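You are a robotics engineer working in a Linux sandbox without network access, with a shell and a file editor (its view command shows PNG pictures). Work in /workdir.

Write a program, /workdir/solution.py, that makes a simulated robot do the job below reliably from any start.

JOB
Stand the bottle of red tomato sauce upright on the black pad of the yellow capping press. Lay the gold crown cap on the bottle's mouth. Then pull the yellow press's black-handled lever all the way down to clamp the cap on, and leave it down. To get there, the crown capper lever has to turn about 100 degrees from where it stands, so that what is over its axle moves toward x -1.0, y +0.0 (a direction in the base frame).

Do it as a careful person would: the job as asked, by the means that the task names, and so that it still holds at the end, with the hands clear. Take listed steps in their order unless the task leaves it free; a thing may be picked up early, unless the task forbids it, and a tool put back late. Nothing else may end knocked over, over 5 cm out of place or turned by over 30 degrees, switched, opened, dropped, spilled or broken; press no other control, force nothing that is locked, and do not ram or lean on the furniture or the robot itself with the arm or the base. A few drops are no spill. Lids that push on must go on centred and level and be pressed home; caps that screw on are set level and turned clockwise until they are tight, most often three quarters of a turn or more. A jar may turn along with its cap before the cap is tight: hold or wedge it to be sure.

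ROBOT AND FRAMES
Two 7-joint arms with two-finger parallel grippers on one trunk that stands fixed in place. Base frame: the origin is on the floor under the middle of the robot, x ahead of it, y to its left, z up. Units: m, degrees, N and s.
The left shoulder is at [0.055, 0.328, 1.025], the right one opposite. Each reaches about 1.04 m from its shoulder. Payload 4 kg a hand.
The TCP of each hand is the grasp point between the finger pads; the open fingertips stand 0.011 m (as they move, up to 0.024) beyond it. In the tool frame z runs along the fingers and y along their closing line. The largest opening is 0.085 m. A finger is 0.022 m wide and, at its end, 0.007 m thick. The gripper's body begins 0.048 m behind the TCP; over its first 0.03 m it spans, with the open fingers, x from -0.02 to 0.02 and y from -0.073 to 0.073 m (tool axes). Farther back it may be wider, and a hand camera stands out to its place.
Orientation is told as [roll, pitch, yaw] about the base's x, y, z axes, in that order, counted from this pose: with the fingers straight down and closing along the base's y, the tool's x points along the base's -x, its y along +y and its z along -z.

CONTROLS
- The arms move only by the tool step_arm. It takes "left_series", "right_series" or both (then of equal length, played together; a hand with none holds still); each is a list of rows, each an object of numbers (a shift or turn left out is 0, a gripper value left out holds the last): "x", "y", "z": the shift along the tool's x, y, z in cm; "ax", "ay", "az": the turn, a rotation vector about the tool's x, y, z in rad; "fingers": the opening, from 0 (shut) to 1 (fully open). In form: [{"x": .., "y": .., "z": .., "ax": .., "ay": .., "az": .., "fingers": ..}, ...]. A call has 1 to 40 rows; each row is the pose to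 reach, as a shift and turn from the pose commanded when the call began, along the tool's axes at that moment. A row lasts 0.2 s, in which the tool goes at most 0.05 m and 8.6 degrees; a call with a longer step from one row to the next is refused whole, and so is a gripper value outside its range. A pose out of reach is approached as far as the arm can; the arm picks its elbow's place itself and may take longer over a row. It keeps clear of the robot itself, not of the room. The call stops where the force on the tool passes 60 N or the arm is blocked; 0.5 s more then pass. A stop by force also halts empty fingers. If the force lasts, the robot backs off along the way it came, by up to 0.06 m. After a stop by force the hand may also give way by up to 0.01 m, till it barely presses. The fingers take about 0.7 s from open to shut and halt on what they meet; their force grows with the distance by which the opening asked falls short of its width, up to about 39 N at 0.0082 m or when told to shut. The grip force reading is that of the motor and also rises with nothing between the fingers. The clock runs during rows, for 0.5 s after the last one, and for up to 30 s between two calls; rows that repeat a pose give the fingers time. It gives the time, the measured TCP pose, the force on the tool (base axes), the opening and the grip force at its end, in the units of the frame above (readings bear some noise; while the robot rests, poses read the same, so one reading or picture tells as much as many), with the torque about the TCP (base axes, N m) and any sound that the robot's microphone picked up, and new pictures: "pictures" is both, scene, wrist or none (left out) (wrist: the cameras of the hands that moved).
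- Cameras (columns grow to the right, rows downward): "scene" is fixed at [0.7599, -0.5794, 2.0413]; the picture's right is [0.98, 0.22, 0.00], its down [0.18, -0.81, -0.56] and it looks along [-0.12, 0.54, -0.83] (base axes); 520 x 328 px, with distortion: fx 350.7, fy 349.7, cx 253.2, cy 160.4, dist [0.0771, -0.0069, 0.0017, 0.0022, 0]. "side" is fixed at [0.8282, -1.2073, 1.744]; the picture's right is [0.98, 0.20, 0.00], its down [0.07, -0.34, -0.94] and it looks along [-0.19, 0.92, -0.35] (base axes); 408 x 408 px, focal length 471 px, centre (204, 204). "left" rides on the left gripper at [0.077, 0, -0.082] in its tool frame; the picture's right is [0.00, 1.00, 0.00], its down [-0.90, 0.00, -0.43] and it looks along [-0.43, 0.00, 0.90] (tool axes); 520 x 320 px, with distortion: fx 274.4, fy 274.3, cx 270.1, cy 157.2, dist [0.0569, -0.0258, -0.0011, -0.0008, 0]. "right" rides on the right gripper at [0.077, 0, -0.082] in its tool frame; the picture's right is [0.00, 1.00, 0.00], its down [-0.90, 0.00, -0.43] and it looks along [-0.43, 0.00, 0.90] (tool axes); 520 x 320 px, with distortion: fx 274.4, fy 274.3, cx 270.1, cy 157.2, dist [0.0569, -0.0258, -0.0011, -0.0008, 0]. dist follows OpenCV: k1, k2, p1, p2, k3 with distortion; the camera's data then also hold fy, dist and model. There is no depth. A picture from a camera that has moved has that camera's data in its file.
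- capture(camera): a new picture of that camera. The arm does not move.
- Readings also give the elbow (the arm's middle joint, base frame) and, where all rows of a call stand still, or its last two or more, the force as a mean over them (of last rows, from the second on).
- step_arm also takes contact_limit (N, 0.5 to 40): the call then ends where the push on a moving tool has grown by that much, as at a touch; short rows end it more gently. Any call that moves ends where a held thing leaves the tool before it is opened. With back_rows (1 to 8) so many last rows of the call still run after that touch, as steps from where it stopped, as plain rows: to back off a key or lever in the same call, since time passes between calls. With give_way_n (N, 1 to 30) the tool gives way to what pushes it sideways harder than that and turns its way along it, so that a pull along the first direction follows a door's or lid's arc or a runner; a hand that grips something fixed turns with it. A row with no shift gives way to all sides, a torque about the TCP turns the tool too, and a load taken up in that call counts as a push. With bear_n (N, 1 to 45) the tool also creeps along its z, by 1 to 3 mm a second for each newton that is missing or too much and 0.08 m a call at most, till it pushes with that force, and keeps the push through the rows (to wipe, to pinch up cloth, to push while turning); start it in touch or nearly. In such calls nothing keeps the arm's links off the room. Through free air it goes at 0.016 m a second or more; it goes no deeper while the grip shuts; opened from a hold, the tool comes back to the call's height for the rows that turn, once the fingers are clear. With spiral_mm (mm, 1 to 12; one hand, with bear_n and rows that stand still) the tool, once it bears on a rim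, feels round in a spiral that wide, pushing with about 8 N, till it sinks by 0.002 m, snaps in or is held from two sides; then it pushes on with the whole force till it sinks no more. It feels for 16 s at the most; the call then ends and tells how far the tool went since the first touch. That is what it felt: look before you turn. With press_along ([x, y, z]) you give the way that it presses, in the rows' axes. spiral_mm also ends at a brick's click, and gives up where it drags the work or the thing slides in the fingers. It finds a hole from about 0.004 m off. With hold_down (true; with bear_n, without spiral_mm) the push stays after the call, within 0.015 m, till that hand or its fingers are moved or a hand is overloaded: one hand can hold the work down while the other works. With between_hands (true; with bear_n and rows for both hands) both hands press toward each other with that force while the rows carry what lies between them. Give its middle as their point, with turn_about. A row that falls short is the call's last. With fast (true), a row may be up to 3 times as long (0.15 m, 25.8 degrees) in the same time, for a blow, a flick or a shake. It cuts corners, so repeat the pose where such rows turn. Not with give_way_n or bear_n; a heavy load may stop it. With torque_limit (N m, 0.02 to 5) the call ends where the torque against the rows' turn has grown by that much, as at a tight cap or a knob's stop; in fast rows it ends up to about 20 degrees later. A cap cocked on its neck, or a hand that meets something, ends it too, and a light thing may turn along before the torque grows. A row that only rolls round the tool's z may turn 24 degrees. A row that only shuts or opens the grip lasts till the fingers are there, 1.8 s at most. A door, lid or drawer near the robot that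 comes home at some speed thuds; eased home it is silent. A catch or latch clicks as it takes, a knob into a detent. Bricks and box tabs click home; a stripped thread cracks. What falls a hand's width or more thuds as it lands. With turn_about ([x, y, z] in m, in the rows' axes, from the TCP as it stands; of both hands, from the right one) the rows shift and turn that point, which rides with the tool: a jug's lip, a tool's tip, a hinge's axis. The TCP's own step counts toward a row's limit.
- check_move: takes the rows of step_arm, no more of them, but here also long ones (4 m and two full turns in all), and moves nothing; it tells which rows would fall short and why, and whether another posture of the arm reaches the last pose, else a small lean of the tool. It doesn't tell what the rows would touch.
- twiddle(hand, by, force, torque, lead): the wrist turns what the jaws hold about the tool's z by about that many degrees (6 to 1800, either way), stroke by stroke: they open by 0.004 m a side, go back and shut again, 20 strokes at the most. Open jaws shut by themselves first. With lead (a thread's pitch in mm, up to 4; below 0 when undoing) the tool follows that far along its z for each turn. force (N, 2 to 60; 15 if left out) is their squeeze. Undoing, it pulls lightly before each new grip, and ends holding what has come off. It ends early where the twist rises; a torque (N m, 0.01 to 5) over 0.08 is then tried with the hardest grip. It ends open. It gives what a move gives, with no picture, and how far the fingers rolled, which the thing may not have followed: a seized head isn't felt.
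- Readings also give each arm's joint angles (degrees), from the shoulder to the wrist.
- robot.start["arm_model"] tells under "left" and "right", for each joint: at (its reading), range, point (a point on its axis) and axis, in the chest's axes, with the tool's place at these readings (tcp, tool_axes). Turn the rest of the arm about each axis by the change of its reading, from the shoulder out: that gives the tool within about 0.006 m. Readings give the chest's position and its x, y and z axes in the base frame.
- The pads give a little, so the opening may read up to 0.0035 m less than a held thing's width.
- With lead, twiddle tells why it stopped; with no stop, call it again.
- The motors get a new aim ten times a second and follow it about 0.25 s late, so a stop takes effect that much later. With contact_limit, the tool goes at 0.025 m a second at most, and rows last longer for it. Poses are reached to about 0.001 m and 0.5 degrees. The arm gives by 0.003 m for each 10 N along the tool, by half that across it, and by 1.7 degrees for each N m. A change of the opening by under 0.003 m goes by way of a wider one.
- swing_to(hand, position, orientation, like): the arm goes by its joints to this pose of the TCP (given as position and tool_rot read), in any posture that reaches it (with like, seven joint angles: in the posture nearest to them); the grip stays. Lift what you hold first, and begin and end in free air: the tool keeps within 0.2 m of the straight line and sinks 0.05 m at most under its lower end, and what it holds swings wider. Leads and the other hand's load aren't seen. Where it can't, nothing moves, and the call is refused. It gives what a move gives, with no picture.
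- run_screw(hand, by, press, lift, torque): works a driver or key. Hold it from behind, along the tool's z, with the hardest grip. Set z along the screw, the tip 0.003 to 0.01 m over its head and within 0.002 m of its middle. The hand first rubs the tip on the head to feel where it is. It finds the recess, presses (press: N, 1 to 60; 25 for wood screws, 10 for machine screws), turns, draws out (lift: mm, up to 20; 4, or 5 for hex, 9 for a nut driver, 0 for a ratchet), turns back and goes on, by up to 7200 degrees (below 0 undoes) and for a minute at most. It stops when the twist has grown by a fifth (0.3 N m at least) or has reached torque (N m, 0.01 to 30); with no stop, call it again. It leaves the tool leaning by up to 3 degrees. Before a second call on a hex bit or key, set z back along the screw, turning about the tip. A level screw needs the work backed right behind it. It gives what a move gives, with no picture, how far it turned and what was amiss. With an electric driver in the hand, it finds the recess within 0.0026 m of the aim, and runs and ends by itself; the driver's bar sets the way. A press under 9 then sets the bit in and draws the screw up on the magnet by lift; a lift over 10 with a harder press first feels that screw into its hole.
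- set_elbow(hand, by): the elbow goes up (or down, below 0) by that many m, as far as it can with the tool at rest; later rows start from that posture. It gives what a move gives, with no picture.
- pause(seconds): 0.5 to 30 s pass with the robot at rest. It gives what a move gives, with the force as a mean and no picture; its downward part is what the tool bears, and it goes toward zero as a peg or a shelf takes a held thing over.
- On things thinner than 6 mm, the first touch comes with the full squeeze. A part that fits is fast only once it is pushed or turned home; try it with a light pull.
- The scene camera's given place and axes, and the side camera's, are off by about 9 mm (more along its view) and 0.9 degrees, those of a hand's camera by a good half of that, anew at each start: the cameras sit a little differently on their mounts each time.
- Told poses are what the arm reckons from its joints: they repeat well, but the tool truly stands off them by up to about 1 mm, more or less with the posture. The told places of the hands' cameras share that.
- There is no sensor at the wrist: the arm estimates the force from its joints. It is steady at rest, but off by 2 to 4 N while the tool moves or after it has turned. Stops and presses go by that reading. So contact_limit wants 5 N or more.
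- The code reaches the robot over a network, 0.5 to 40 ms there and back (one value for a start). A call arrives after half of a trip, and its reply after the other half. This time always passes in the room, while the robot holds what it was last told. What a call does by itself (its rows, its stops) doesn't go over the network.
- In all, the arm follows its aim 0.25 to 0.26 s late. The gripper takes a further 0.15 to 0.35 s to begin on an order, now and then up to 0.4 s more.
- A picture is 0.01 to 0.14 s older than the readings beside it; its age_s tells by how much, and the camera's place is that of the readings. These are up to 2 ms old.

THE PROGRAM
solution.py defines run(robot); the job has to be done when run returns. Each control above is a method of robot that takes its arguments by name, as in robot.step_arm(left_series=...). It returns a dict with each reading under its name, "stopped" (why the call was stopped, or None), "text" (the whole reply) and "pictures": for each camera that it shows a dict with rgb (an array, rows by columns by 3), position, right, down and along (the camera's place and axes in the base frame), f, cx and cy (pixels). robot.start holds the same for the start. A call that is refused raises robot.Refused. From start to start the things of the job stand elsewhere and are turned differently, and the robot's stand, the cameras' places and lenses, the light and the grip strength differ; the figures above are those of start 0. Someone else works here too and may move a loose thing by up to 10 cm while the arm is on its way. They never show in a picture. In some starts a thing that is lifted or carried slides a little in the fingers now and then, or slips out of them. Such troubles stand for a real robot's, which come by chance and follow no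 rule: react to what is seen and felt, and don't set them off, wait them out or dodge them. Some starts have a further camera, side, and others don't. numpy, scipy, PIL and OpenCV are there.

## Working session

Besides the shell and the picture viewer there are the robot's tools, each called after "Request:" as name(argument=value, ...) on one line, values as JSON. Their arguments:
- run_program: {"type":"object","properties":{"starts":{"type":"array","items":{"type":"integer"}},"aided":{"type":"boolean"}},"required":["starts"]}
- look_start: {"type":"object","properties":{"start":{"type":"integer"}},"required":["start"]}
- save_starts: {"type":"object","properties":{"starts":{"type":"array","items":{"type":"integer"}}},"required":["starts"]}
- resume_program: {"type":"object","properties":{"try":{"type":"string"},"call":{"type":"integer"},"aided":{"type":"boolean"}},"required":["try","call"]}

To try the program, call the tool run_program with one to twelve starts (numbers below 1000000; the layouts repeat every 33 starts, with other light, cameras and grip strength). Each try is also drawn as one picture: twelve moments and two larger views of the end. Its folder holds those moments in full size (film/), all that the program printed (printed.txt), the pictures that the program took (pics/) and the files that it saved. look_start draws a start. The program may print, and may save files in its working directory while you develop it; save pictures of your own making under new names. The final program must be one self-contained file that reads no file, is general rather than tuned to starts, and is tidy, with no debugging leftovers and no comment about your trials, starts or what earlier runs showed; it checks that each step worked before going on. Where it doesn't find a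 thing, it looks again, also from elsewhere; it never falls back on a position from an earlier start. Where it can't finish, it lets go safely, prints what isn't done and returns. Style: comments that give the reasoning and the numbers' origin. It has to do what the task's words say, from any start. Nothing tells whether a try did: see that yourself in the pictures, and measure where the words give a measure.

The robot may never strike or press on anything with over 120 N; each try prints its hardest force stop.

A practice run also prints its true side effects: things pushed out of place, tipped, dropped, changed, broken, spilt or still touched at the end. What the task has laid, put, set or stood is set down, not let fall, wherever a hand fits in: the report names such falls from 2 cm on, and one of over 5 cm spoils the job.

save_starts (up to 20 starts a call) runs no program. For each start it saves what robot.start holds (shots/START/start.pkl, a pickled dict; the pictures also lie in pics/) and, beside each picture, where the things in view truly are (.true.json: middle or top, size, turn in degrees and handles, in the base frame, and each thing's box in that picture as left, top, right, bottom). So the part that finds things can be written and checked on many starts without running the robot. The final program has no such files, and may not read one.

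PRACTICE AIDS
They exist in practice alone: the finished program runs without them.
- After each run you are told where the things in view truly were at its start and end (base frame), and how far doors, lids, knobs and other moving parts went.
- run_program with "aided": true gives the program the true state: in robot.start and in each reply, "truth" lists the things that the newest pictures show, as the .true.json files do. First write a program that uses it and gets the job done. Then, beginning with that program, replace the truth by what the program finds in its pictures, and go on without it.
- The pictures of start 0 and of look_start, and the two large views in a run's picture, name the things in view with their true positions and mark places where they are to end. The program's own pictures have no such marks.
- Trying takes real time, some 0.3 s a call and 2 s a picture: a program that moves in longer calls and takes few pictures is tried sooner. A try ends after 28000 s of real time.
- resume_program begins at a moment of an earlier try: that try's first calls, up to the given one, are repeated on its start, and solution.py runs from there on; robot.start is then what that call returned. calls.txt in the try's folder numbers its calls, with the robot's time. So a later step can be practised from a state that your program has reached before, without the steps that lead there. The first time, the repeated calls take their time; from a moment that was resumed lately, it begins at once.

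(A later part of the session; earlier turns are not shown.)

```bash
cd /workdir/dev; ls; wc -l p*.py; cat mk.sh
```

```text
an1.py
an2.py
an3.py
an4.py
an5.py
an6.py
an7.py
b1.py
b2.py
b3.py
b4.py
b5.py
base.py
bdata.pkl
c1.py
c10.py
c11.py
c12.py
c13.py
c14.py
c15.py
c16.py
c17.py
c18.py
c19.py
c2.py
c20.py
c21.py
c22.py
c23.py
c24.py
c25.py
c26.py
c27.py
c28.py
c29.py
c3.py
c30.py
c31.py
c32.py
c33.py
c34.py
c35.py
c36.py
c37.py
c38.py
c39.py
c4.py
c5.py
c6.py
c7.py
c8.py
c9.py
cdata.pkl
corr0.npy
dev_blind.py
dev_log.py
dev_resume.py
dev_run.py
dev_slide.py
dev_tol.py
dev_truth.py
ex1.py
ex2.py
ex3.py
ex4.py
ex5.py
ex6.py
exh.py
f1.py
f2.py
f3.py
f4.py
f5.py
f6.py
f7.py
h1.py
h2.py
h3.py
h4.py
h5.py
h6.py
h7.py
j1.py
j2.py
k1.py
k2.py
k3.py
k4.py
lib.py
mk.sh
old
p0_head.py
p1_geom.py
p2_arm.py
p3_view.py
p4_fit.py
p4b_things.py
p5_ways.py
p6_job.py
r1.py
r2.py
r3.py
raw.py
t1.py
t2.py
t3.py
t4.py
t5.py
tr.py
x_survey.py
   16 p0_head.py
  296 p1_geom.py
  252 p2_arm.py
  149 p3_view.py
  111 p4_fit.py
  199 p4b_things.py
  214 p5_ways.py
  572 p6_job.py
 1809 total
cd /workdir/dev; cat p0_head.py p1_geom.py p3_view.py $( [ -f p4_fit.py ] && echo p4_fit.py) p4b_things.py p2_arm.py p5_ways.py p6_job.py "$@" > ../solution.py; python3 -m py_compile ../solution.py
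```

```bash
cd /workdir/dev; cat p0_head.py p1_geom.py p3_view.py
```

```text
"""Cap a bottle of tomato sauce with the yellow bench press.

The press is found first.  Pictures of it from a hand give both the bench's place and the
way that hand's camera sits on its mount.  For each step the program then lists the ways in
which a hand could do it, keeps those that stay clear of the room and that an arm can follow,
and takes the best.  The bottle and the cap are measured again and again while the hand closes
in, and once more after they are let go; the lever's stop is felt.  A step that hasn't worked
is done anew from where the things are then.
"""
import warnings

import cv2
import numpy as np
from scipy import ndimage
from scipy.optimize import least_squares
from scipy.spatial.transform import Rotation

# ------------------------------------------------------------------ measures
# Lengths are in metres.  The "bench frame" has its origin on the bench top under
# the middle of the yellow press's pad, x toward the press's column and z up.
BENCH_Z = 0.86            # bench top over the floor
PAD_TOP, PAD_R = 0.010, 0.035
CORKER_Y = 0.26           # the red corker stands beside the press, on a like base plate
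COLUMN_X, COLUMN_R = 0.075, 0.016              # of both
BOTTLE_R, BOTTLE_H, NECK_R = 0.031, 0.220, 0.014
SAUCE_PROFILE = [(0.0258, 0.007), (0.0274, 0.011), (0.0274, 0.130), (0.0243, 0.141), (0.018, 0.1538)]
CAP_R, CAP_TOP_R, CAP_H = 0.0158, 0.0131, 0.006
WINE_R, WINE_PITCH = 0.037, 0.095              # a row of three wine bottles behind the corker
WINE_CORNER = np.array([(0.165, 0.245, 0.0), (0.38, 0.39, 0.0)])     # bounds for the first of them
LEVER_PIVOT = np.array([0.022, -0.044, 0.392])
LEVER_LEAN = 11.5         # degrees by which the raised lever leans toward the wall
LEVER_DOWN = 103.3        # degrees from raised to where the bell sits on a clamped cap
HANDLE_AT, HANDLE_R = 0.245, 0.015             # its thickest part: from the axle, radius
MAX_OPENING = 0.085
CAMERA_AT = np.array([0.077, 0.0, -0.0815])     # hand camera, tool frame
CAMERA_LEAN = 25.5        # degrees between its line of sight and the fingers
MOUNT_SPREAD = np.repeat([0.005, 0.008], 3)    # how far it may sit off its told place: m, rad
UP = np.array([0.0, 0.0, 1.0])
TOOL_DOWN = np.diag([-1.0, 1.0, -1.0])         # tool axes at roll = pitch = yaw = 0


class GiveUp(Exception):
    """The job can't be finished safely; the text says why."""


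# ------------------------------------------------------------------ geometry
def unit(v):
    return v / np.linalg.norm(v, axis=-1, keepdims=True)


def turn(rotvec):
    return Rotation.from_rotvec(rotvec).as_matrix()


def turn_z(degrees):
    return turn([0.0, 0.0, np.radians(degrees)])


def rotvec_of(R):
    """Rotation vectors of a stack of matrices (turns well below 180 degrees)."""
    v = 0.5 * np.stack([R[..., 2, 1] - R[..., 1, 2], R[..., 0, 2] - R[..., 2, 0],
                        R[..., 1, 0] - R[..., 0, 1]], -1)
    s = np.linalg.norm(v, axis=-1, keepdims=True)
    c = 0.5 * (np.trace(R, axis1=-2, axis2=-1)[..., None] - 1.0)
    return v * np.arctan2(s, c) / np.maximum(s, 1e-12)


def heading(v):
    return np.degrees(np.arctan2(v[1], v[0]))


def level(azimuth):
    return np.array([np.cos(np.radians(azimuth)), np.sin(np.radians(azimuth)), 0.0])


def leaning(azimuth, tilt):
    """Tool axes with the fingers leaning from straight down toward `azimuth` by
    `tilt` degrees, the closing line level and the camera underneath."""
    return turn_z(azimuth) @ turn([0.0, -np.radians(tilt), 0.0]) @ TOOL_DOWN


def viewing(target, azimuth, slant, distance, roll=0.0):
    """Tool pose whose camera looks at `target` from `distance`, toward `azimuth`
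    and `slant` degrees off straight down, rolled about its line of sight."""
    sight = leaning(azimuth, slant)[:, 2]
    R = turn(np.radians(roll) * sight) @ leaning(azimuth, slant - CAMERA_LEAN)
    return target - distance * sight - R @ CAMERA_AT, R


def angle_between(R, S):
    return np.degrees(np.arccos(np.clip((np.sum(R * S) - 1.0) / 2, -1.0, 1.0)))


def steps_between(a, b, step, degrees):
    """How many steps of at most these sizes lead from pose a to pose b."""
    need = max(np.linalg.norm(b[0] - a[0]) / step, angle_between(a[1], b[1]) / degrees, 1.0)
    return int(np.ceil(need))


def between(a, b, count):
    """`count` poses on the straight way from pose a (left out) to pose b."""
    share = np.arange(1, count + 1)[:, None] / count
    spin = Rotation.from_matrix(a[1].T @ b[1]).as_rotvec()
    return list(zip(a[0] + share * (b[0] - a[0]), a[1] @ turn(share * spin)))


def through(stations, step, degrees):
    """Poses in short steps along straight ways from station to station, the first left out."""
    return [pose for a, b in zip(stations, stations[1:])
            for pose in between(a, b, steps_between(a, b, step, degrees))]


class Bench:
    """Where the bench frame lies in the robot's base frame."""

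    def __init__(self, x, y, yaw):
        self.origin = np.array([x, y, BENCH_Z])
        self.pose_xy = np.array([x, y, yaw])
        self.R = turn_z(yaw)

    def to_base(self, points):
        return np.asarray(points, float) @ self.R.T + self.origin

    def to_bench(self, points):
        return (np.asarray(points, float) - self.origin) @ self.R

    def pose(self, point, R, tool_point=(0.0, 0.0, 0.0)):
        """The TCP's pose that puts a point of the tool at `point`, with tool axes R."""
        return self.to_base(point - R @ tool_point), self.R @ R


def lever_direction(angle):
    """Along the lever, in the bench frame, when it has been pulled by `angle`."""
    a = np.radians(LEVER_LEAN - angle)
    return np.array([np.sin(a), 0.0, np.cos(a)])


# ------------------------------------------------------------------ kinematics
class Chain:
    """One arm's kinematics, from the arm model; works on stacks of postures."""

    def __init__(self, model, chest, chest_axes):
        A, chest = np.array(chest_axes, float).T, np.array(chest, float)
        self.q0 = np.radians(model["at"])
        self.low, self.high = np.radians(model["range"]).T
        self.points = np.array(model["point"]) @ A.T + chest
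        self.axes = unit(np.array(model["axis"]) @ A.T)
        self.tcp = A @ np.array(model["tcp"]) + chest
        self.tool = Rotation.from_matrix(A @ np.array(model["tool_axes"]).T).as_matrix()
        self.cross = np.array([np.cross(np.eye(3), a) for a in self.axes])

    def forward(self, q):
        """TCP, tool axes, and a point on and the direction of each joint's axis."""
        n = len(q)
        R, t = np.broadcast_to(np.eye(3), (n, 3, 3)), np.zeros((n, 3))
        points, axes = np.empty((n, 7, 3)), np.empty((n, 7, 3))
        for i, K in enumerate(self.cross):
            points[:, i] = R @ self.points[i] + t
            axes[:, i] = R @ self.axes[i]
            a = (q[:, i] - self.q0[i])[:, None, None]
            R = R @ (np.eye(3) + np.sin(a) * K + (1.0 - np.cos(a)) * (K @ K))
            t = points[:, i] - R @ self.points[i]
        return R @ self.tcp + t, R @ self.tool, points, axes

    def solve(self, q, position, R, rounds, damping=0.01, centring=0.0):
        """Least-motion steps toward the poses, which is also how the arm itself
        follows rows.  `centring` spends the spare freedom on leaving the joints'
        ends.  Gives the postures and how far each misses (m, with 0.2 m a radian)."""
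        q = q.copy()
        middle, half = (self.high + self.low) / 2, (self.high - self.low) / 2
        for k in range(rounds + 1):
            p, Rq, points, axes = self.forward(q)
            error = np.concatenate([position - p, 0.2 * rotvec_of(R @ Rq.swapaxes(1, 2))], 1)
            if k == rounds:
                return q, np.linalg.norm(error, axis=1)
            Jt = np.concatenate([np.cross(axes, p[:, None] - points), 0.2 * axes], 2)
            J = Jt.swapaxes(1, 2)
            drift = -centring * ((q - middle) / half) ** 7 * (k < rounds - 3)
            rest = error[..., None] - J @ drift[..., None]
            step = drift + (Jt @ np.linalg.solve(J @ Jt + damping ** 2 * np.eye(6), rest))[..., 0]
            step /= np.maximum(1.0, np.abs(step).max(1, keepdims=True) / 0.5)
            q = np.clip(q + step, self.low, self.high)

    def slack(self, q):
        """Degrees left to the nearest joint's end."""
        return np.degrees(np.minimum(q - self.low, self.high - q).min(-1))


def arm_balls(points):
    """Balls (centres, radii) that cover the links from the shoulder to the flange."""
    #        from, to joint, share of the way, radius
    layout = [(1, 2, 0.4, 0.06), (1, 2, 0.8, 0.06), (2, 3, 0.2, 0.055), (2, 3, 0.6, 0.06),
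              (2, 3, 1.0, 0.07), (3, 4, 0.35, 0.06), (3, 4, 0.7, 0.05), (4, 5, 0.0, 0.045),
              (4, 5, 0.5, 0.05), (4, 5, 1.0, 0.06), (5, 6, 0.3, 0.052), (5, 6, 0.55, 0.044),
              (5, 6, 0.8, 0.042)]
    a, b, share, radius = np.array(layout).T
    a, b = a.astype(int), b.astype(int)
    return points[:, a] + (points[:, b] - points[:, a]) * share[:, None], radius


def hand_balls(opening):
    """Rows (x, y, z, radius) in the tool frame that cover the hand but for its finger
    pads; the outline is measured on pictures taken by the other hand."""
    gap = opening / 2
    balls = [(0, 0, -0.064, 0.020), (0, 0, -0.092, 0.028), (0, 0, -0.122, 0.040),
             (0, 0, -0.150, 0.040), (0.082, 0, -0.100, 0.020), (0.052, 0, -0.116, 0.010)]
    for side in (-1, 1):
        balls += [(0, side * (gap + 0.010), -0.018, 0.014),
                  (0, side * (0.022 + 0.8 * gap), -0.040, 0.019),
                  (0, side * (0.038 + 0.4 * gap), -0.060, 0.019),
                  (0, side * 0.052, -0.078, 0.019), (0, side * 0.025, -0.072, 0.022),
                  (0.064, side * 0.030, -0.155, 0.021)]
        balls += [(-0.044, side * 0.010, z, 0.014) for z in (-0.094, -0.111)]
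    return np.array(balls + [(0.064, 0, -0.155, 0.021)])


def fingertip(opening):
    """How far the fingertips stand beyond the TCP: they swing forward as they shut."""
    return np.interp(opening, [0.0, 0.03, 0.045, 0.06, 0.075, 0.085],
                     [0.0243, 0.0235, 0.0218, 0.0190, 0.0148, 0.011])


def pad_balls(opening):
    """The same for the pads, 0.022 wide and 0.007 thick."""
    tip = fingertip(opening) - 0.0035
    return np.array([(x, side * (opening / 2 + 0.0035), tip - back, 0.0037)
                     for side in (-1, 1) for x in (-0.0075, 0.0075) for back in (0, 0.012)])


# ------------------------------------------------------------------ obstacles
def block(x, y, z, radius=0.0):
    """A box from spans along x, y, z, grown by `radius` in x and y only."""
    spans = np.array([np.broadcast_to(np.array(s, float), 2) for s in (x, y, z)])
    return np.r_[spans.mean(1), np.ptp(spans, axis=1) / 2, radius]


def block_distance(points, blocks):
    """Distance from each point to the nearest block (negative inside)."""
    x, y, z = (np.ascontiguousarray(points[..., i], np.float32) for i in range(3))
    nearest = np.full(x.shape, 9.0, np.float32)
    for cx, cy, cz, hx, hy, hz, radius in np.asarray(blocks, np.float32):
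        dx, dy, dz = np.abs(x - cx) - hx, np.abs(y - cy) - hy, np.abs(z - cz) - hz
        flat = (np.sqrt(np.maximum(dx, 0) ** 2 + np.maximum(dy, 0) ** 2)
                + np.minimum(np.maximum(dx, dy), 0) - radius)
        d = (np.sqrt(np.maximum(flat, 0) ** 2 + np.maximum(dz, 0) ** 2)
             + np.minimum(np.maximum(flat, dz), 0))
        np.minimum(nearest, d, out=nearest)
    return nearest


# Keep-out shapes in the bench frame, measured on pictures rectified to the bench.
BENCH_TOP = [block((-0.2, 0.39), (-0.9, 0.58), (-0.3, 0.0))]
BASE_PLATES = [block((-0.064, 0.100), (y - 0.059, y + 0.059), (0, PAD_TOP), 0.01)
               for y in (0, CORKER_Y)]
BOLTS = [block(x, y + side * 0.055, (0, 0.016), 0.008)
         for x in (-0.06, 0.095) for y in (0, CORKER_Y) for side in (-1, 1)]
FURNITURE = [
    block(COLUMN_X, 0, (0, 0.37), COLUMN_R + 0.001),                          # press: column
    block(COLUMN_X, 0, (0, 0.04), 0.025),                                     # its foot
    block((-0.015, 0.09), (-0.016, 0.016), (0.361, 0.423), 0.007),           # head
    block(0, 0, (0.314, 0.342), 0.020), block(0, 0, (0.34, 0.525), 0.011),    # bell, ram
    block((0.002, 0.042), (-0.055, 0), (0.372, 0.412)),                       # lever's hub
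    block(COLUMN_X, CORKER_Y, (0, 0.52), COLUMN_R + 0.001),                   # corker: column
    block(COLUMN_X, CORKER_Y, (0, 0.04), 0.025),                              # its foot
    block((-0.02, 0.09), (0.24, 0.28), (0.30, 0.37), 0.008),                  # funnel
    block((-0.02, 0.09), (0.21, 0.28), (0.49, 0.58), 0.008),                  # head
    block(0, 0.26, (0.42, 0.68), 0.012),                                      # ram
    block((0.02, 0.09), 0.216, (0.55, 0.86), 0.018),                          # lever
    block((0.189, 0.37), (-0.08, 0.191), (0, 0.046)),                         # tray of corks
    block(0.2, (-0.775, -0.525), (0, 0.125), 0.1),                            # scales
    block(0.2, -0.65, (0, 0.22), 0.05),                                       # their pointer
    block(-0.05, (-0.72, -0.46), (0, 0.065), 0.025),                          # their weights
    block((-0.12, 0.0), (-0.88, -0.76), (0, 0.045)),                          # soap
    block((0.385, 2), (-3, 3), (-1, 2)),                                      # wall
    block((0.15, 0.4), (-0.9, 0.6), (0.78, 1.2)),                             # shelf on it
    block((-3, 0.4), (0.68, 2), (-1, 2)),                                     # pantry shelves
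    block((-0.25, 0.4), (-2, -0.9), (-1, 0.0)),                               # barrel's stand
    block((-0.1, 0.4), (-2, -0.92), (0, 0.65)),                               # barrel
]
# The robot's plate, mast and head, in the base frame.
TRUNK = [block((-0.08, 0.2), (-0.48, 0.48), (0.6, 0.745)), block(-0.03, 0, (0.7, 1.52), 0.035),
         block((-0.11, 0.09), (-0.11, 0.11), (1.48, 1.63))]
# All the room that the bottle may take up, body and neck, till it is found.
ANY_BOTTLE = [block((-0.2, 0.39), (-0.6, 0.5), (0, 0.17)),
              block((-0.185, 0.39), (-0.6, 0.5), (0, PAD_TOP + BOTTLE_H))]


def wine_blocks(firsts):
    """The row of three wine bottles, whose first one stands at any of these places."""
    (x, y, _), (far, left, _) = np.min(firsts, 0), np.max(firsts, 0)
    return [block((x, far), (y, left + 2 * WINE_PITCH), (0, 0.33), WINE_R + 0.002)]


def grown(blocks, by):
    return [b + by * np.array([0, 0, 0, 0, 0, 1, 1]) for b in blocks]


def bottle_blocks(foot, spare=0.0):
    """The bottle, with `spare` more all round."""
    x, y, z = foot
    return [block(x, y, (z, z + 0.165), BOTTLE_R + spare),
            block(x, y, (z, z + BOTTLE_H + 0.004), NECK_R + 0.002 + spare)]


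def lever_blocks(angle, reach=0.285):
    """The lever as a string of small blocks; its handle begins 0.18 from the axle."""
    blocks = []
    for r in np.arange(0.04, reach - 0.009, 0.026):
        x, y, z = LEVER_PIVOT + r * lever_direction(angle)
        size = 0.014 if r > 0.17 else 0.010
        blocks.append(block(x, y, (z - size, z + size), size))
    return blocks


# ------------------------------------------------------------------ pictures
# Least matches that count as a find.  Each lies between what the thing itself scores in
# poor light and the best that anything else in the room does.
PRESS_SURE, BOTTLE_SURE, BOTTLE_FITS, CAP_SURE = 0.55, 0.55, 0.33, 0.45


def ramp(value, zero, one):
    return np.clip((value - zero) / (one - zero), 0.0, 1.0)


class View:
    """One picture with its camera.  `mount` corrects the camera's told place: a shift
    and a rotation vector, both in the camera's own axes."""

    def __init__(self, picture, mount=None):
        self.picture, self.rgb = picture, picture["rgb"].astype(np.float32)
        self.told_position = np.array(picture["position"], float)
        axes = np.array([picture["right"], picture["down"], picture["along"]], float).T
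        self.told_axes = Rotation.from_matrix(axes).as_matrix()
        self.focal = np.array([picture["f"], picture.get("fy", picture["f"])], float)
        self.centre = np.array([picture["cx"], picture["cy"]], float)
        self.dist = np.array(picture.get("dist", np.zeros(5)), float)
        self.place(np.zeros(6) if mount is None else mount)

        # Wood, tiles, steel and shadows have G close to (R + B) / 2 in any light.  The
        # excess of G, as a share of the brightness, is about +0.2 on yellow paint and
        # gold, -0.18 on the sauce and -0.42 on red paint.
        r, g, b = cv2.split(cv2.GaussianBlur(self.rgb, (0, 0), 0.6))
        self.bright = np.maximum(np.maximum(r, g), b)
        tint = (g - (r + b) / 2) / (self.bright + 8)
        self.tint = tint - np.median(tint[np.abs(tint) < 0.1])       # less the colour cast
        self.warmth = (r - g) / (self.bright + 8)
        self.yellow = ramp(self.tint, 0.05, 0.12) * ramp(self.warmth, 0.02, 0.1)
        self.red = ramp(self.tint, -0.2, -0.3)
        self.dark = ramp(self.bright, 85, 55) * (1 - self.red)       # pads read 25 to 60
        self.paint = self.yellow * (1 - self.dark)
        self.sauce = (ramp(self.tint, -0.05, -0.10) * (r > b)        # not the blue tiles
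                      * (1 - cv2.dilate(self.red, np.ones((3, 3)))))

    def place(self, mount):
        self.position = self.told_position + self.told_axes @ mount[:3]
        self.axes = self.told_axes @ turn(mount[3:])

    def flat(self, points):
        """Where points fall on a plane 1 m ahead of the camera."""
        c = (points - self.position) @ self.axes
        depth = np.maximum(c[..., 2:], 1e-3)
        return np.clip(c[..., :2] / depth, -1.6, 1.6)    # the lens model holds no farther out

    def project(self, points):
        flat = self.flat(points)
        x, y = flat[..., 0], flat[..., 1]
        k1, k2, p1, p2, k3 = self.dist
        r2 = x * x + y * y
        near = np.minimum(r2, 1.6)
        gain = 1 + near * (k1 + near * (k2 + near * k3))
        bent = np.stack([x * gain + 2 * p1 * x * y + p2 * (r2 + 2 * x * x),
                         y * gain + p1 * (r2 + 2 * y * y) + 2 * p2 * x * y], -1)
        return bent * self.focal + self.centre

    def shows(self, pixels, border=1):
        size = np.array(self.rgb.shape[1::-1])
        return ((pixels >= border) & (pixels <= size - 1 - border)).all(-1)

    def read(self, layer, pixels):
        """Values of a layer at fractional pixels, of any shape."""
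        spots = pixels.reshape(-1, 2).astype(np.float32)
        count = len(spots)
        spots = np.resize(spots, (count // 1024 + 1, 1024, 2))     # remap wants a picture
        values = cv2.remap(layer, spots, None, cv2.INTER_LINEAR, borderMode=cv2.BORDER_REPLICATE)
        return values.reshape(-1, *layer.shape[2:])[:count].reshape(pixels.shape[:-1] + layer.shape[2:])

    def share(self, layer, points, unseen=0.0):
        """Mean of a layer over the last axis of points; `unseen` counts outside the picture."""
        pixels = self.project(points)
        return np.where(self.shows(pixels), self.read(layer, pixels), unseen).mean(-1)


def hand_view(picture, pose, mount):
    """A hand's picture, with the camera's place reckoned from this pose of the TCP."""
    (p, R), ahead = pose, turn([0.0, -np.radians(CAMERA_LEAN), 0.0])
    return View(dict(picture, position=p + R @ CAMERA_AT, right=R[:, 1], down=-R @ ahead[:, 0],
                     along=R @ ahead[:, 2]), mount)


def lattice(xs, ys, zs):
    return np.stack(np.meshgrid(xs, ys, zs, indexing="ij"), -1).reshape(-1, 3)


def ring(radius, z, count=48, x=0.0, y=0.0):
    a = np.arange(count) * 2 * np.pi / count
    return np.stack([x + radius * np.cos(a), y + radius * np.sin(a), np.full(count, z)], 1)


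def peaks(score, apart, count):
    """Indices of the highest local maxima of a grid of scores."""
    tops = np.argwhere(score == ndimage.maximum_filter(score, apart))
    return tops[np.argsort(-score[tuple(tops.T)])[:count]]


# ------------------------------------------------------------------ the press
def press_match(view, poses):
    """How well the colours fit the press and the corker at poses (x, y, yaw); 1 at best."""
    plate = np.vstack([ring(0.045, PAD_TOP, 10), ring(0.06, PAD_TOP, 14),
                       lattice((-0.04, 0.065), (-0.058, 0.058), PAD_TOP)])
    pad = np.vstack([ring(0.012, PAD_TOP, 4), ring(0.026, PAD_TOP, 8)])
    around = np.vstack([lattice(np.linspace(-0.07, 0.1, 5), (-0.085, 0.085), 0.0),
                        lattice((-0.092, 0.122), np.linspace(-0.06, 0.06, 4), 0.0)])
    column = lattice(COLUMN_X, 0.0, np.linspace(0.04, 0.34, 10))
    head = lattice((-0.005, 0.035, 0.075), (-0.008, 0.008), (0.38, 0.405))
    beside = np.array([0.0, CORKER_Y, 0.0])
    groups = [(view.paint, plate, 3), (view.dark, pad, 2), (1 - view.yellow, around, 1),
              (view.yellow, column, 2), (view.yellow, head, 1), (view.red, plate + beside, 1.5),
              (view.dark, pad + beside, 0.5), (view.red, column * (1, 1, 1.5) + beside, 1.5)]
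    turns = Rotation.from_euler("z", poses[:, 2:], degrees=True).as_matrix()
    origins = np.c_[poses[:, :2], np.full(len(poses), BENCH_Z)]
    total = sum(weight * view.share(layer, points @ turns.swapaxes(1, 2) + origins[:, None], 0.3)
                for layer, points, weight in groups)
    return total / sum(weight for _, _, weight in groups)


def polish_press(view, pose):
    """Climb from a pose (x, y, yaw) to the best match nearby: (match, pose)."""
    for size in (1.0, 1.0, 0.5, 0.25):
        steps = size * np.arange(-2, 3)
        poses = pose + lattice(0.006 * steps, 0.006 * steps, 2.5 * steps)
        match = press_match(view, poses)
        pose = poses[match >= match.max() - 0.002].mean(0)
    return match.max(), pose


def spot_press(view):
    """Search all that the arms could reach for a dark disc on yellow, then try every
    turn of the press about the best spots: (match, pose)."""
    cell = 0.005
    xs, ys = np.arange(-0.6, 1.4, cell), np.arange(-1.4, 1.4, cell)
    pixels = view.project(lattice(xs, ys, BENCH_Z + PAD_TOP)).reshape(len(xs), len(ys), 2)
    radius = np.hypot(*np.mgrid[-13:14, -13:14]) * cell
    found = 1.0
    for layer, mask in ((view.paint, (radius > 0.04) & (radius < 0.064)),
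                        (view.dark, radius < 0.028)):
        rectified = view.read(layer, pixels) * view.shows(pixels)
        found = found * (0.1 + cv2.filter2D(rectified, -1, (mask / mask.sum()).astype(np.float32)))
    poses = np.vstack([lattice(xs[i] + np.array([-0.012, 0, 0.012]),
                               ys[j] + np.array([-0.012, 0, 0.012]), np.arange(-180, 180, 6))
                       for i, j in peaks(found, 9, 12)])
    return polish_press(view, poses[np.argmax(press_match(view, poses))])
```

```bash
cd /workdir/dev; cat p4_fit.py p4b_things.py
```

```text
def outline(view, cloud, spacing):
    """Points along the silhouette of a convex cloud, `spacing` pixels apart, and the
    outward direction of the silhouette in the picture at each."""
    flat = view.flat(cloud) * view.focal
    hull = cv2.convexHull(flat.astype(np.float32), returnPoints=False)[:, 0]
    hull = np.r_[hull, hull[0]]
    sides = np.diff(flat[hull], axis=0)
    lengths = np.linalg.norm(sides, axis=1) + 1e-9
    ends = np.r_[0.0, np.cumsum(lengths)]
    along = np.arange(0.0, ends[-1], spacing)
    side = np.searchsorted(ends, along, side="right") - 1
    share = ((along - ends[side]) / lengths[side])[:, None]
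    points = cloud[hull[side]] * (1 - share) + cloud[hull[side + 1]] * share
    return points, sides[side][:, ::-1] * (1, -1) / lengths[side, None]


def edges_near(view, pixels, normals, inside, outside, reach):
    """Look along each normal for the edge that has the layer `inside` before it and
    `outside` behind it.  Gives its distance in pixels and whether it is a clear one."""
    steps = np.arange(-reach - 3, reach + 3.1, 0.5)
    line = pixels[:, None] + steps[:, None] * normals[:, None]
    colour = view.read(view.rgb, line)
    slope = np.linalg.norm(colour[:, 2:] - colour[:, :-2], axis=2)
    gate = view.read(inside, line[:, :-12]) * view.read(outside, line[:, 12:])
    score = slope[:, 5:-5] * gate
    best, rows = score.argmax(1), np.arange(len(pixels))
    around = best[:, None] + 5 + np.arange(-4, 5)
    weight = slope[rows[:, None], around]
    weight = np.maximum(weight - 0.5 * weight.max(1, keepdims=True), 0) + 1e-6
    distance = (steps[1:-1][around] * weight).sum(1) / weight.sum(1)
    clear = (score[rows, best] > 7) & (gate[rows, best] > 0.5) & view.shows(line).all(1)
    return distance, clear


def press_edges(view, bench):
    """Find the outlines of both pads and both columns in a hand's picture.  Gives rows of
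    (point in the bench frame, normal in the picture, edge's place along that normal),
    or None if the picture doesn't show them well.  The view is left aligned to them."""
    def column(y, top):
        return np.vstack([ring(COLUMN_R, z, 48, COLUMN_X, y) for z in (0.045, top)])

    parts = [(ring(PAD_R, PAD_TOP), view.dark, view.paint),
             (ring(0.040, PAD_TOP, y=CORKER_Y), view.dark, view.red),
             (column(0.0, 0.35), view.yellow, 1 - view.yellow),
             (column(CORKER_Y, 0.29), view.red, 1 - view.red)]
    mount = np.zeros(6)
    for reach in (9, 5, 3, 2):
        found = []
        for cloud, inside, outside in parts:
            points, normals = outline(view, bench.to_base(cloud), 3.0)
            pixels = view.project(points)
            distance, clear = edges_near(view, pixels, normals, inside, outside, reach)
            # A column runs on into its foot and head, so only its sides are edges.
            clear &= np.abs(points[:, 2, None] - BENCH_Z - (0.045, 0.29, 0.35)).min(1) > 0.002
            along = (pixels * normals).sum(1) + distance
            found.append(np.c_[bench.to_bench(points), normals, along][clear])
        edges = np.vstack(found)
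        if sum(len(part) >= 6 for part in found) < 3:
            return None
        mount = least_squares(lambda m: np.r_[edge_errors(view, edges, m, bench), m / 0.03], mount,
                              loss="soft_l1", f_scale=0.4, x_scale=0.001).x
    close = np.abs(edge_errors(view, edges, mount, bench)) < 0.8
    return edges[close] if close.sum() > 80 and close.mean() > 0.6 else None


def finger_edges(views, mount):
    """As press_edges, but in the tool frame, for the far edge and the tip of both open pads:
    (view, edges), or None.  The pads keep their place in a hand's pictures while all else
    moves, so the median of the pictures shows them on a plain ground."""
    median = np.median([view.rgb for view in views], 0)
    view = hand_view(dict(views[0].picture, rgb=median), (np.zeros(3), np.eye(3)), mount)
    dark, first = ramp(view.bright, 75, 55), mount
    lines = [line for y in (-MAX_OPENING / 2, MAX_OPENING / 2)
             for line in (lattice(-0.011, y, np.linspace(-0.02, 0.005, 14)),
                          lattice(np.linspace(-0.006, 0.006, 10), y, fingertip(MAX_OPENING)))]
    for reach in (6, 3, 2):
        found = []
        for points in lines:
            pixels = view.project(points)
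            normal = unit(pixels[-1] - pixels[0])[::-1] * (1, -1)
            normals = np.tile(-np.sign(normal[0] * points[0, 1]) * normal, (len(points), 1))
            distance, clear = edges_near(view, pixels, normals, dark, 1 - dark, reach)
            found.append(np.c_[points, normals, (pixels * normals).sum(1) + distance][clear])
        if min(len(part) for part in found) < 3:
            return None
        edges = np.vstack(found)
        mount = least_squares(lambda m: np.r_[edge_errors(view, edges, m), (m - first) / 0.003], mount,
                              loss="soft_l1", f_scale=0.4, x_scale=0.001).x
    return (view, edges) if edge_errors(view, edges, mount).std() < 0.3 else None


def edge_errors(view, edges, mount, bench=None):
    view.place(mount)
    points = bench.to_base(edges[:, :3]) if bench else edges[:, :3]
    return (view.project(points) * edges[:, 3:5]).sum(1) - edges[:, 5]


def fit_press(sightings, bench, fingers=None):
    """The bench and the camera's mount that explain all (view, edges) of one hand at once.
    The mount's error turns with the hand and the bench's doesn't, which tells them apart.
    The fingers' edges count threefold, since the joints' errors don't enter them."""
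    def errors(x):
        rows = [edge_errors(view, edges, x[3:], Bench(*x[:3])) for view, edges in sightings]
        rows += [3 * edge_errors(*fingers, x[3:])] if fingers else []
        return np.concatenate(rows + [0.3 * x[3:] / MOUNT_SPREAD])

    x = least_squares(errors, np.r_[bench.pose_xy, np.zeros(6)], loss="soft_l1", f_scale=0.4,
                      x_scale=np.r_[0.001, 0.001, 0.2, np.full(6, 0.001)]).x
    return Bench(*x[:3]), x[3:]


# ------------------------------------------------------------------ the bottle and the cap
def standing(places):
    """Places (bench frame) at the height of what lies under them: bench or base plate."""
    places = np.array(places, float) * (1, 1, 0)
    places[..., 2] = np.where(block_distance(places, BASE_PLATES) <= 0, PAD_TOP, 0.0)
    return places


def bench_grid(step):
    xs, ys = np.arange(-0.19, 0.37, step), np.arange(-0.88, 0.57, step)
    return standing(lattice(xs, ys, 0.0)).reshape(len(xs), len(ys), 3)


def in_sight(eye, points, blocks):
    """Whether no block lies between the eye and each point (bench frame)."""
    share = np.linspace(0.0, 1.0, 40)[:, None, None] ** 1.5
    return block_distance(points + share * (eye - points), blocks).min(0) > 0.002


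def around(place, reach, step):
    offsets = np.arange(-reach, reach + step / 2, step)
    return place + lattice(offsets, offsets, 0.0)


def facing(view, places):
    """For each place (base frame), rows of axes: toward the camera, across, up."""
    toward = unit((view.position - places) * (1, 1, 0))
    return np.stack([toward, np.cross(UP, toward), np.broadcast_to(UP, toward.shape)], -2)


def near_side(radius, z, count, kept):
    """Of a ring of `count` points in such axes, those that lie toward the camera."""
    return np.roll(ring(radius, z, count), kept // 2, 0)[:kept]


def spot_wine(views, bench):
    """The places that the first wine bottle may have: its foot and the two beside it are
    dark and far less warm in colour than the wood before them."""
    xs, ys, _ = (np.arange(low, high, 0.005) for low, high in WINE_CORNER.T)
    firsts, match = lattice(xs, ys, 0.0), 0.0
    feet = bench.to_base(firsts[:, None] + lattice(0.0, WINE_PITCH * np.arange(3), 0.0))
    for view in views:
        pixels = view.project(bench.to_base(bench_grid(0.02)))
        wood = np.median(view.read(view.warmth, pixels[view.shows(pixels)]))
        green = ramp(view.warmth, wood - 0.06, wood - 0.16) * ramp(view.bright, 150, 110)
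        glass, before = (feet[..., None, :] + near_side(radius, z, 16, 5) @ facing(view, feet)
                         for radius, z in ((WINE_R - 0.003, 0.012), (WINE_R + 0.009, 0.0)))
        match = match + np.maximum(view.share(green, glass) - view.share(green, before, 1.0), 0).mean(1)
    return firsts[match > 0.85 * match.max()] if match.max() > 1.0 else WINE_CORNER


def bottle_match(view, feet):
    """How well the colours fit the bottle at these feet (base frame); 1 at best."""
    def share(layer, points, unseen):
        return view.share(layer, feet[:, None] + points @ axes, unseen)

    axes = facing(view, feet)
    body = np.vstack([lattice(0.0, (-0.018, 0.0, 0.018), (0.025, 0.06, 0.1, 0.13)),
                      lattice(0.02, (-0.01, 0.01), 0.016), lattice(0.0, (-0.01, 0.01), 0.15)])
    beside = np.vstack([lattice(0.0, (-0.038, 0.038), (0.02, 0.07, 0.13)),
                        lattice(0.04, (-0.012, 0.012), 0.0), lattice(0.0, (-0.012, 0.012), 0.2)])
    neck = lattice(0.0, 0.0, (0.19, 0.2, 0.21))
    return ((share(view.sauce, body, 0.3) - share(view.sauce, beside, 0.0))
            * (0.8 + 0.2 * share(ramp(view.tint, 0.02, 0.08), neck, 0.5)))


def spot_bottle(view, bench):
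    """(match, foot in the bench frame) of the best place on the whole bench."""
    feet = bench_grid(0.005).reshape(-1, 3)
    match = bottle_match(view, bench.to_base(feet))
    best = np.flatnonzero(match > match.max() - 0.04)
    best = best[np.linalg.norm(feet[best] - feet[np.argmax(match)], axis=1) < 0.06]
    foot = feet[best].mean(0)
    # The thick glass of the foot hides sauce, so the colours fit best 0.01 m too far off.
    return match.max(), standing(foot + 0.01 * unit((bench.to_bench(view.position) - foot) * (1, 1, 0)))


def fit_bottle(view, bench, near):
    """(match of outline and colours, foot in the bench frame) for the best place about there.
    For low views only: seen from above, the glass mirrors too much."""
    sauce = np.vstack([ring(r, z) for r, z in SAUCE_PROFILE])
    foot = bench.to_base(near)
    nearer, aside = np.arange(-0.04, 0.041, 0.004), np.arange(-0.016, 0.017, 0.001)
    shifts = lattice(nearer, aside, 0.0) @ facing(view, foot)
    points, normals = outline(view, foot + sauce, 4.0)
    pixels = view.project(points + shifts[:, None])
    step = view.read(view.tint, pixels + 2.5 * normals) - view.read(view.tint, pixels - 2.5 * normals)
    foot = foot + shifts[np.argmax((np.clip(step, 0, 0.1) * view.shows(pixels)).mean(1))]
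    inside, outside = ramp(view.tint, -0.02, -0.07), ramp(view.tint, -0.07, -0.02)
    for reach in (3, 2, 1.5):
        foot[2] = BENCH_Z + standing(bench.to_bench(foot))[2]
        points, normals = outline(view, foot + sauce, 2.0)
        shift, fitting = pull_to_edges(view, points, normals, inside, outside, reach, (0.01, 0.01, 0.0005))
        foot = foot + shift
    # The corker's red column gives as good an outline, but its colours match by 0.3 at most.
    colours = bottle_match(view, foot[None])[0]
    return (fitting + colours) / 2 if colours > 0.37 else 0.0, standing(bench.to_bench(foot))


def pull_to_edges(view, points, normals, inside, outside, reach, spread):
    """The shift that lays points (base frame) on the picture's edges, held back by how far
    it is expected to go along each axis; and the share of the points that then fit."""
    pixels = view.project(points)
    distance, clear = edges_near(view, pixels, normals, inside, outside, reach)
    if clear.sum() < 10:
        return np.zeros(3), 0.0

    def errors(shift):
        return (((view.project(points + shift) - pixels) * normals).sum(1) - distance)[clear]

    def costs(shift):       # an edge counts less and less as it lies over 0.7 pixels off
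        e = errors(shift) / 0.7
        return np.r_[0.7 * np.sign(e) * np.sqrt(np.log1p(e * e)), shift / spread]

    shift = least_squares(costs, np.zeros(3), x_scale=0.001).x
    return shift, (np.abs(errors(shift)) < 1.0).sum() / max(view.shows(pixels, 6).sum(), 0.5 * len(points))


def cap_edges(view, places, flipped):
    """The cap's visible edges at these places (base frame), with their normals in the picture:
    the upper rim, the near half of the lower one and the two sloping sides.  Upside down, it
    is a mere disc, for its skirt then mirrors the bench."""
    sides = [np.linspace((0, side * CAP_R, 0), (0, side * CAP_TOP_R, CAP_H), 6) for side in (-1, 1)]
    curves = ([ring(CAP_R, CAP_H)] if flipped
              else [ring(CAP_TOP_R, CAP_H, 32), near_side(CAP_R, 0.0, 40, 19)] + sides)
    points = [places[:, None] + curve @ facing(view, places) for curve in curves]
    tangents = np.concatenate([unit(np.gradient(view.project(p), axis=1) + 1e-9) for p in points], 1)
    return np.concatenate(points, 1), tangents[..., ::-1] * (1, -1)


def cap_face(view, places, flipped):
    """Points on the part of the cap that is gold: the skirt's near side, or else the disc.
    The upright cap's top mirrors whatever is behind it."""
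    face = ring(0.012, CAP_H, 16) if flipped else near_side(0.0143, CAP_H / 2, 24, 9)
    return places[:, None] + face @ facing(view, places)


def cap_doubt(view, places, flipped):
    """What to take off a match.  Shadows and edges on the press's plate fit a cap's outline by
    half, but have yellow all round and no metal's shine.  And what shines is no plain disc."""
    face = view.read(np.log(view.bright + 15), view.project(cap_face(view, places, flipped)))
    paint = view.share(view.yellow, places[:, None] + ring(0.026, 0.0, 12))
    if flipped:
        return 0.25 * paint + 0.4 * ramp(np.abs(np.diff(face)).max(1), 0.12, 0.3)
    return 0.25 * paint * ramp(face.std(1), 0.25, 0.12)


def cap_match(view, places, flipped, blur):
    """How well the picture's edges fit the cap at these places; 1 at best."""
    def contrast(offset):
        a, b = view.read(colour, pixels + offset), view.read(colour, pixels - offset)
        return np.linalg.norm(a - b, axis=-1)

    colour = cv2.GaussianBlur(np.log(view.rgb + 15), (0, 0), blur)
    points, normals = cap_edges(view, places, flipped)
    pixels = view.project(points)
    edge = contrast(1.3 * blur * normals) - contrast(1.3 * blur * normals[..., ::-1] * (1, -1))
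    gold = view.share(view.yellow, cap_face(view, places, flipped))
    return (np.tanh(edge / 0.12) * view.shows(pixels)).mean(1) * (0.5 + 0.5 * gold)


def fit_cap(view, bench, near, flipped):
    """(match, middle of the cap's underside in the bench frame) for the best fit about there."""
    place = bench.to_base(near)
    pixel = np.linalg.norm(place - view.position) / view.focal[0]       # metres
    for reach, step, rises in ((0.014, 0.002, (0.0,)), (0.004, 0.001, np.linspace(-0.002, 0.002, 5))):
        places = np.vstack([around(place + rise * UP, reach, step) for rise in rises])
        match = cap_match(view, places, flipped, max(0.6 * step / pixel, 0.8))
        place = places[np.argmax(match - 10 * np.abs(places[:, 2] - place[2]))]
    rough, anywhere = place, np.ones_like(view.tint)
    for reach in (2, 1):
        [points], [normals] = cap_edges(view, place[None], flipped)
        shift, _ = pull_to_edges(view, points, normals, anywhere, anywhere, reach, (0.005, 0.005, 0.001))
        place = place + shift
    # Before yellow paint the edges can lead astray, which shows in an unlikely height.
    if abs(bench.to_bench(place)[2] - near[2]) > 0.0035:
        place = rough
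    match = cap_match(view, place[None], flipped, 1.0) - cap_doubt(view, place[None], flipped)
    return match[0], bench.to_bench(place)


def cap_spots(view, bench, blocks):
    """(match, place in the bench frame) for the likeliest places on the whole bench.  Gold in
    line with a block is brass or paint, and the yellow plate's bolts look like small caps."""
    grid = bench_grid(0.004)
    places = grid.reshape(-1, 3)
    tried = np.flatnonzero(view.share(view.yellow, cap_face(view, bench.to_base(places), False)) > 0.4)
    tried = tried[block_distance(places[tried] + 0.002 * UP, BOLTS + blocks) > CAP_R - 0.005]
    tried = tried[in_sight(bench.to_bench(view.position), places[tried] + CAP_H * UP, blocks)]
    if not len(tried):
        return []
    spots = bench.to_base(places[tried])
    blur = 0.002 * view.focal[0] / np.median(np.linalg.norm(spots - view.position, axis=1))
    match = np.zeros(len(places))
    match[tried] = cap_match(view, spots, False, max(blur, 0.8)) - cap_doubt(view, spots, False)
    match = match.reshape(grid.shape[:2])
    return [(match[i, j], grid[i, j]) for i, j in peaks(match, 7, 3) if match[i, j] > 0.2]
```

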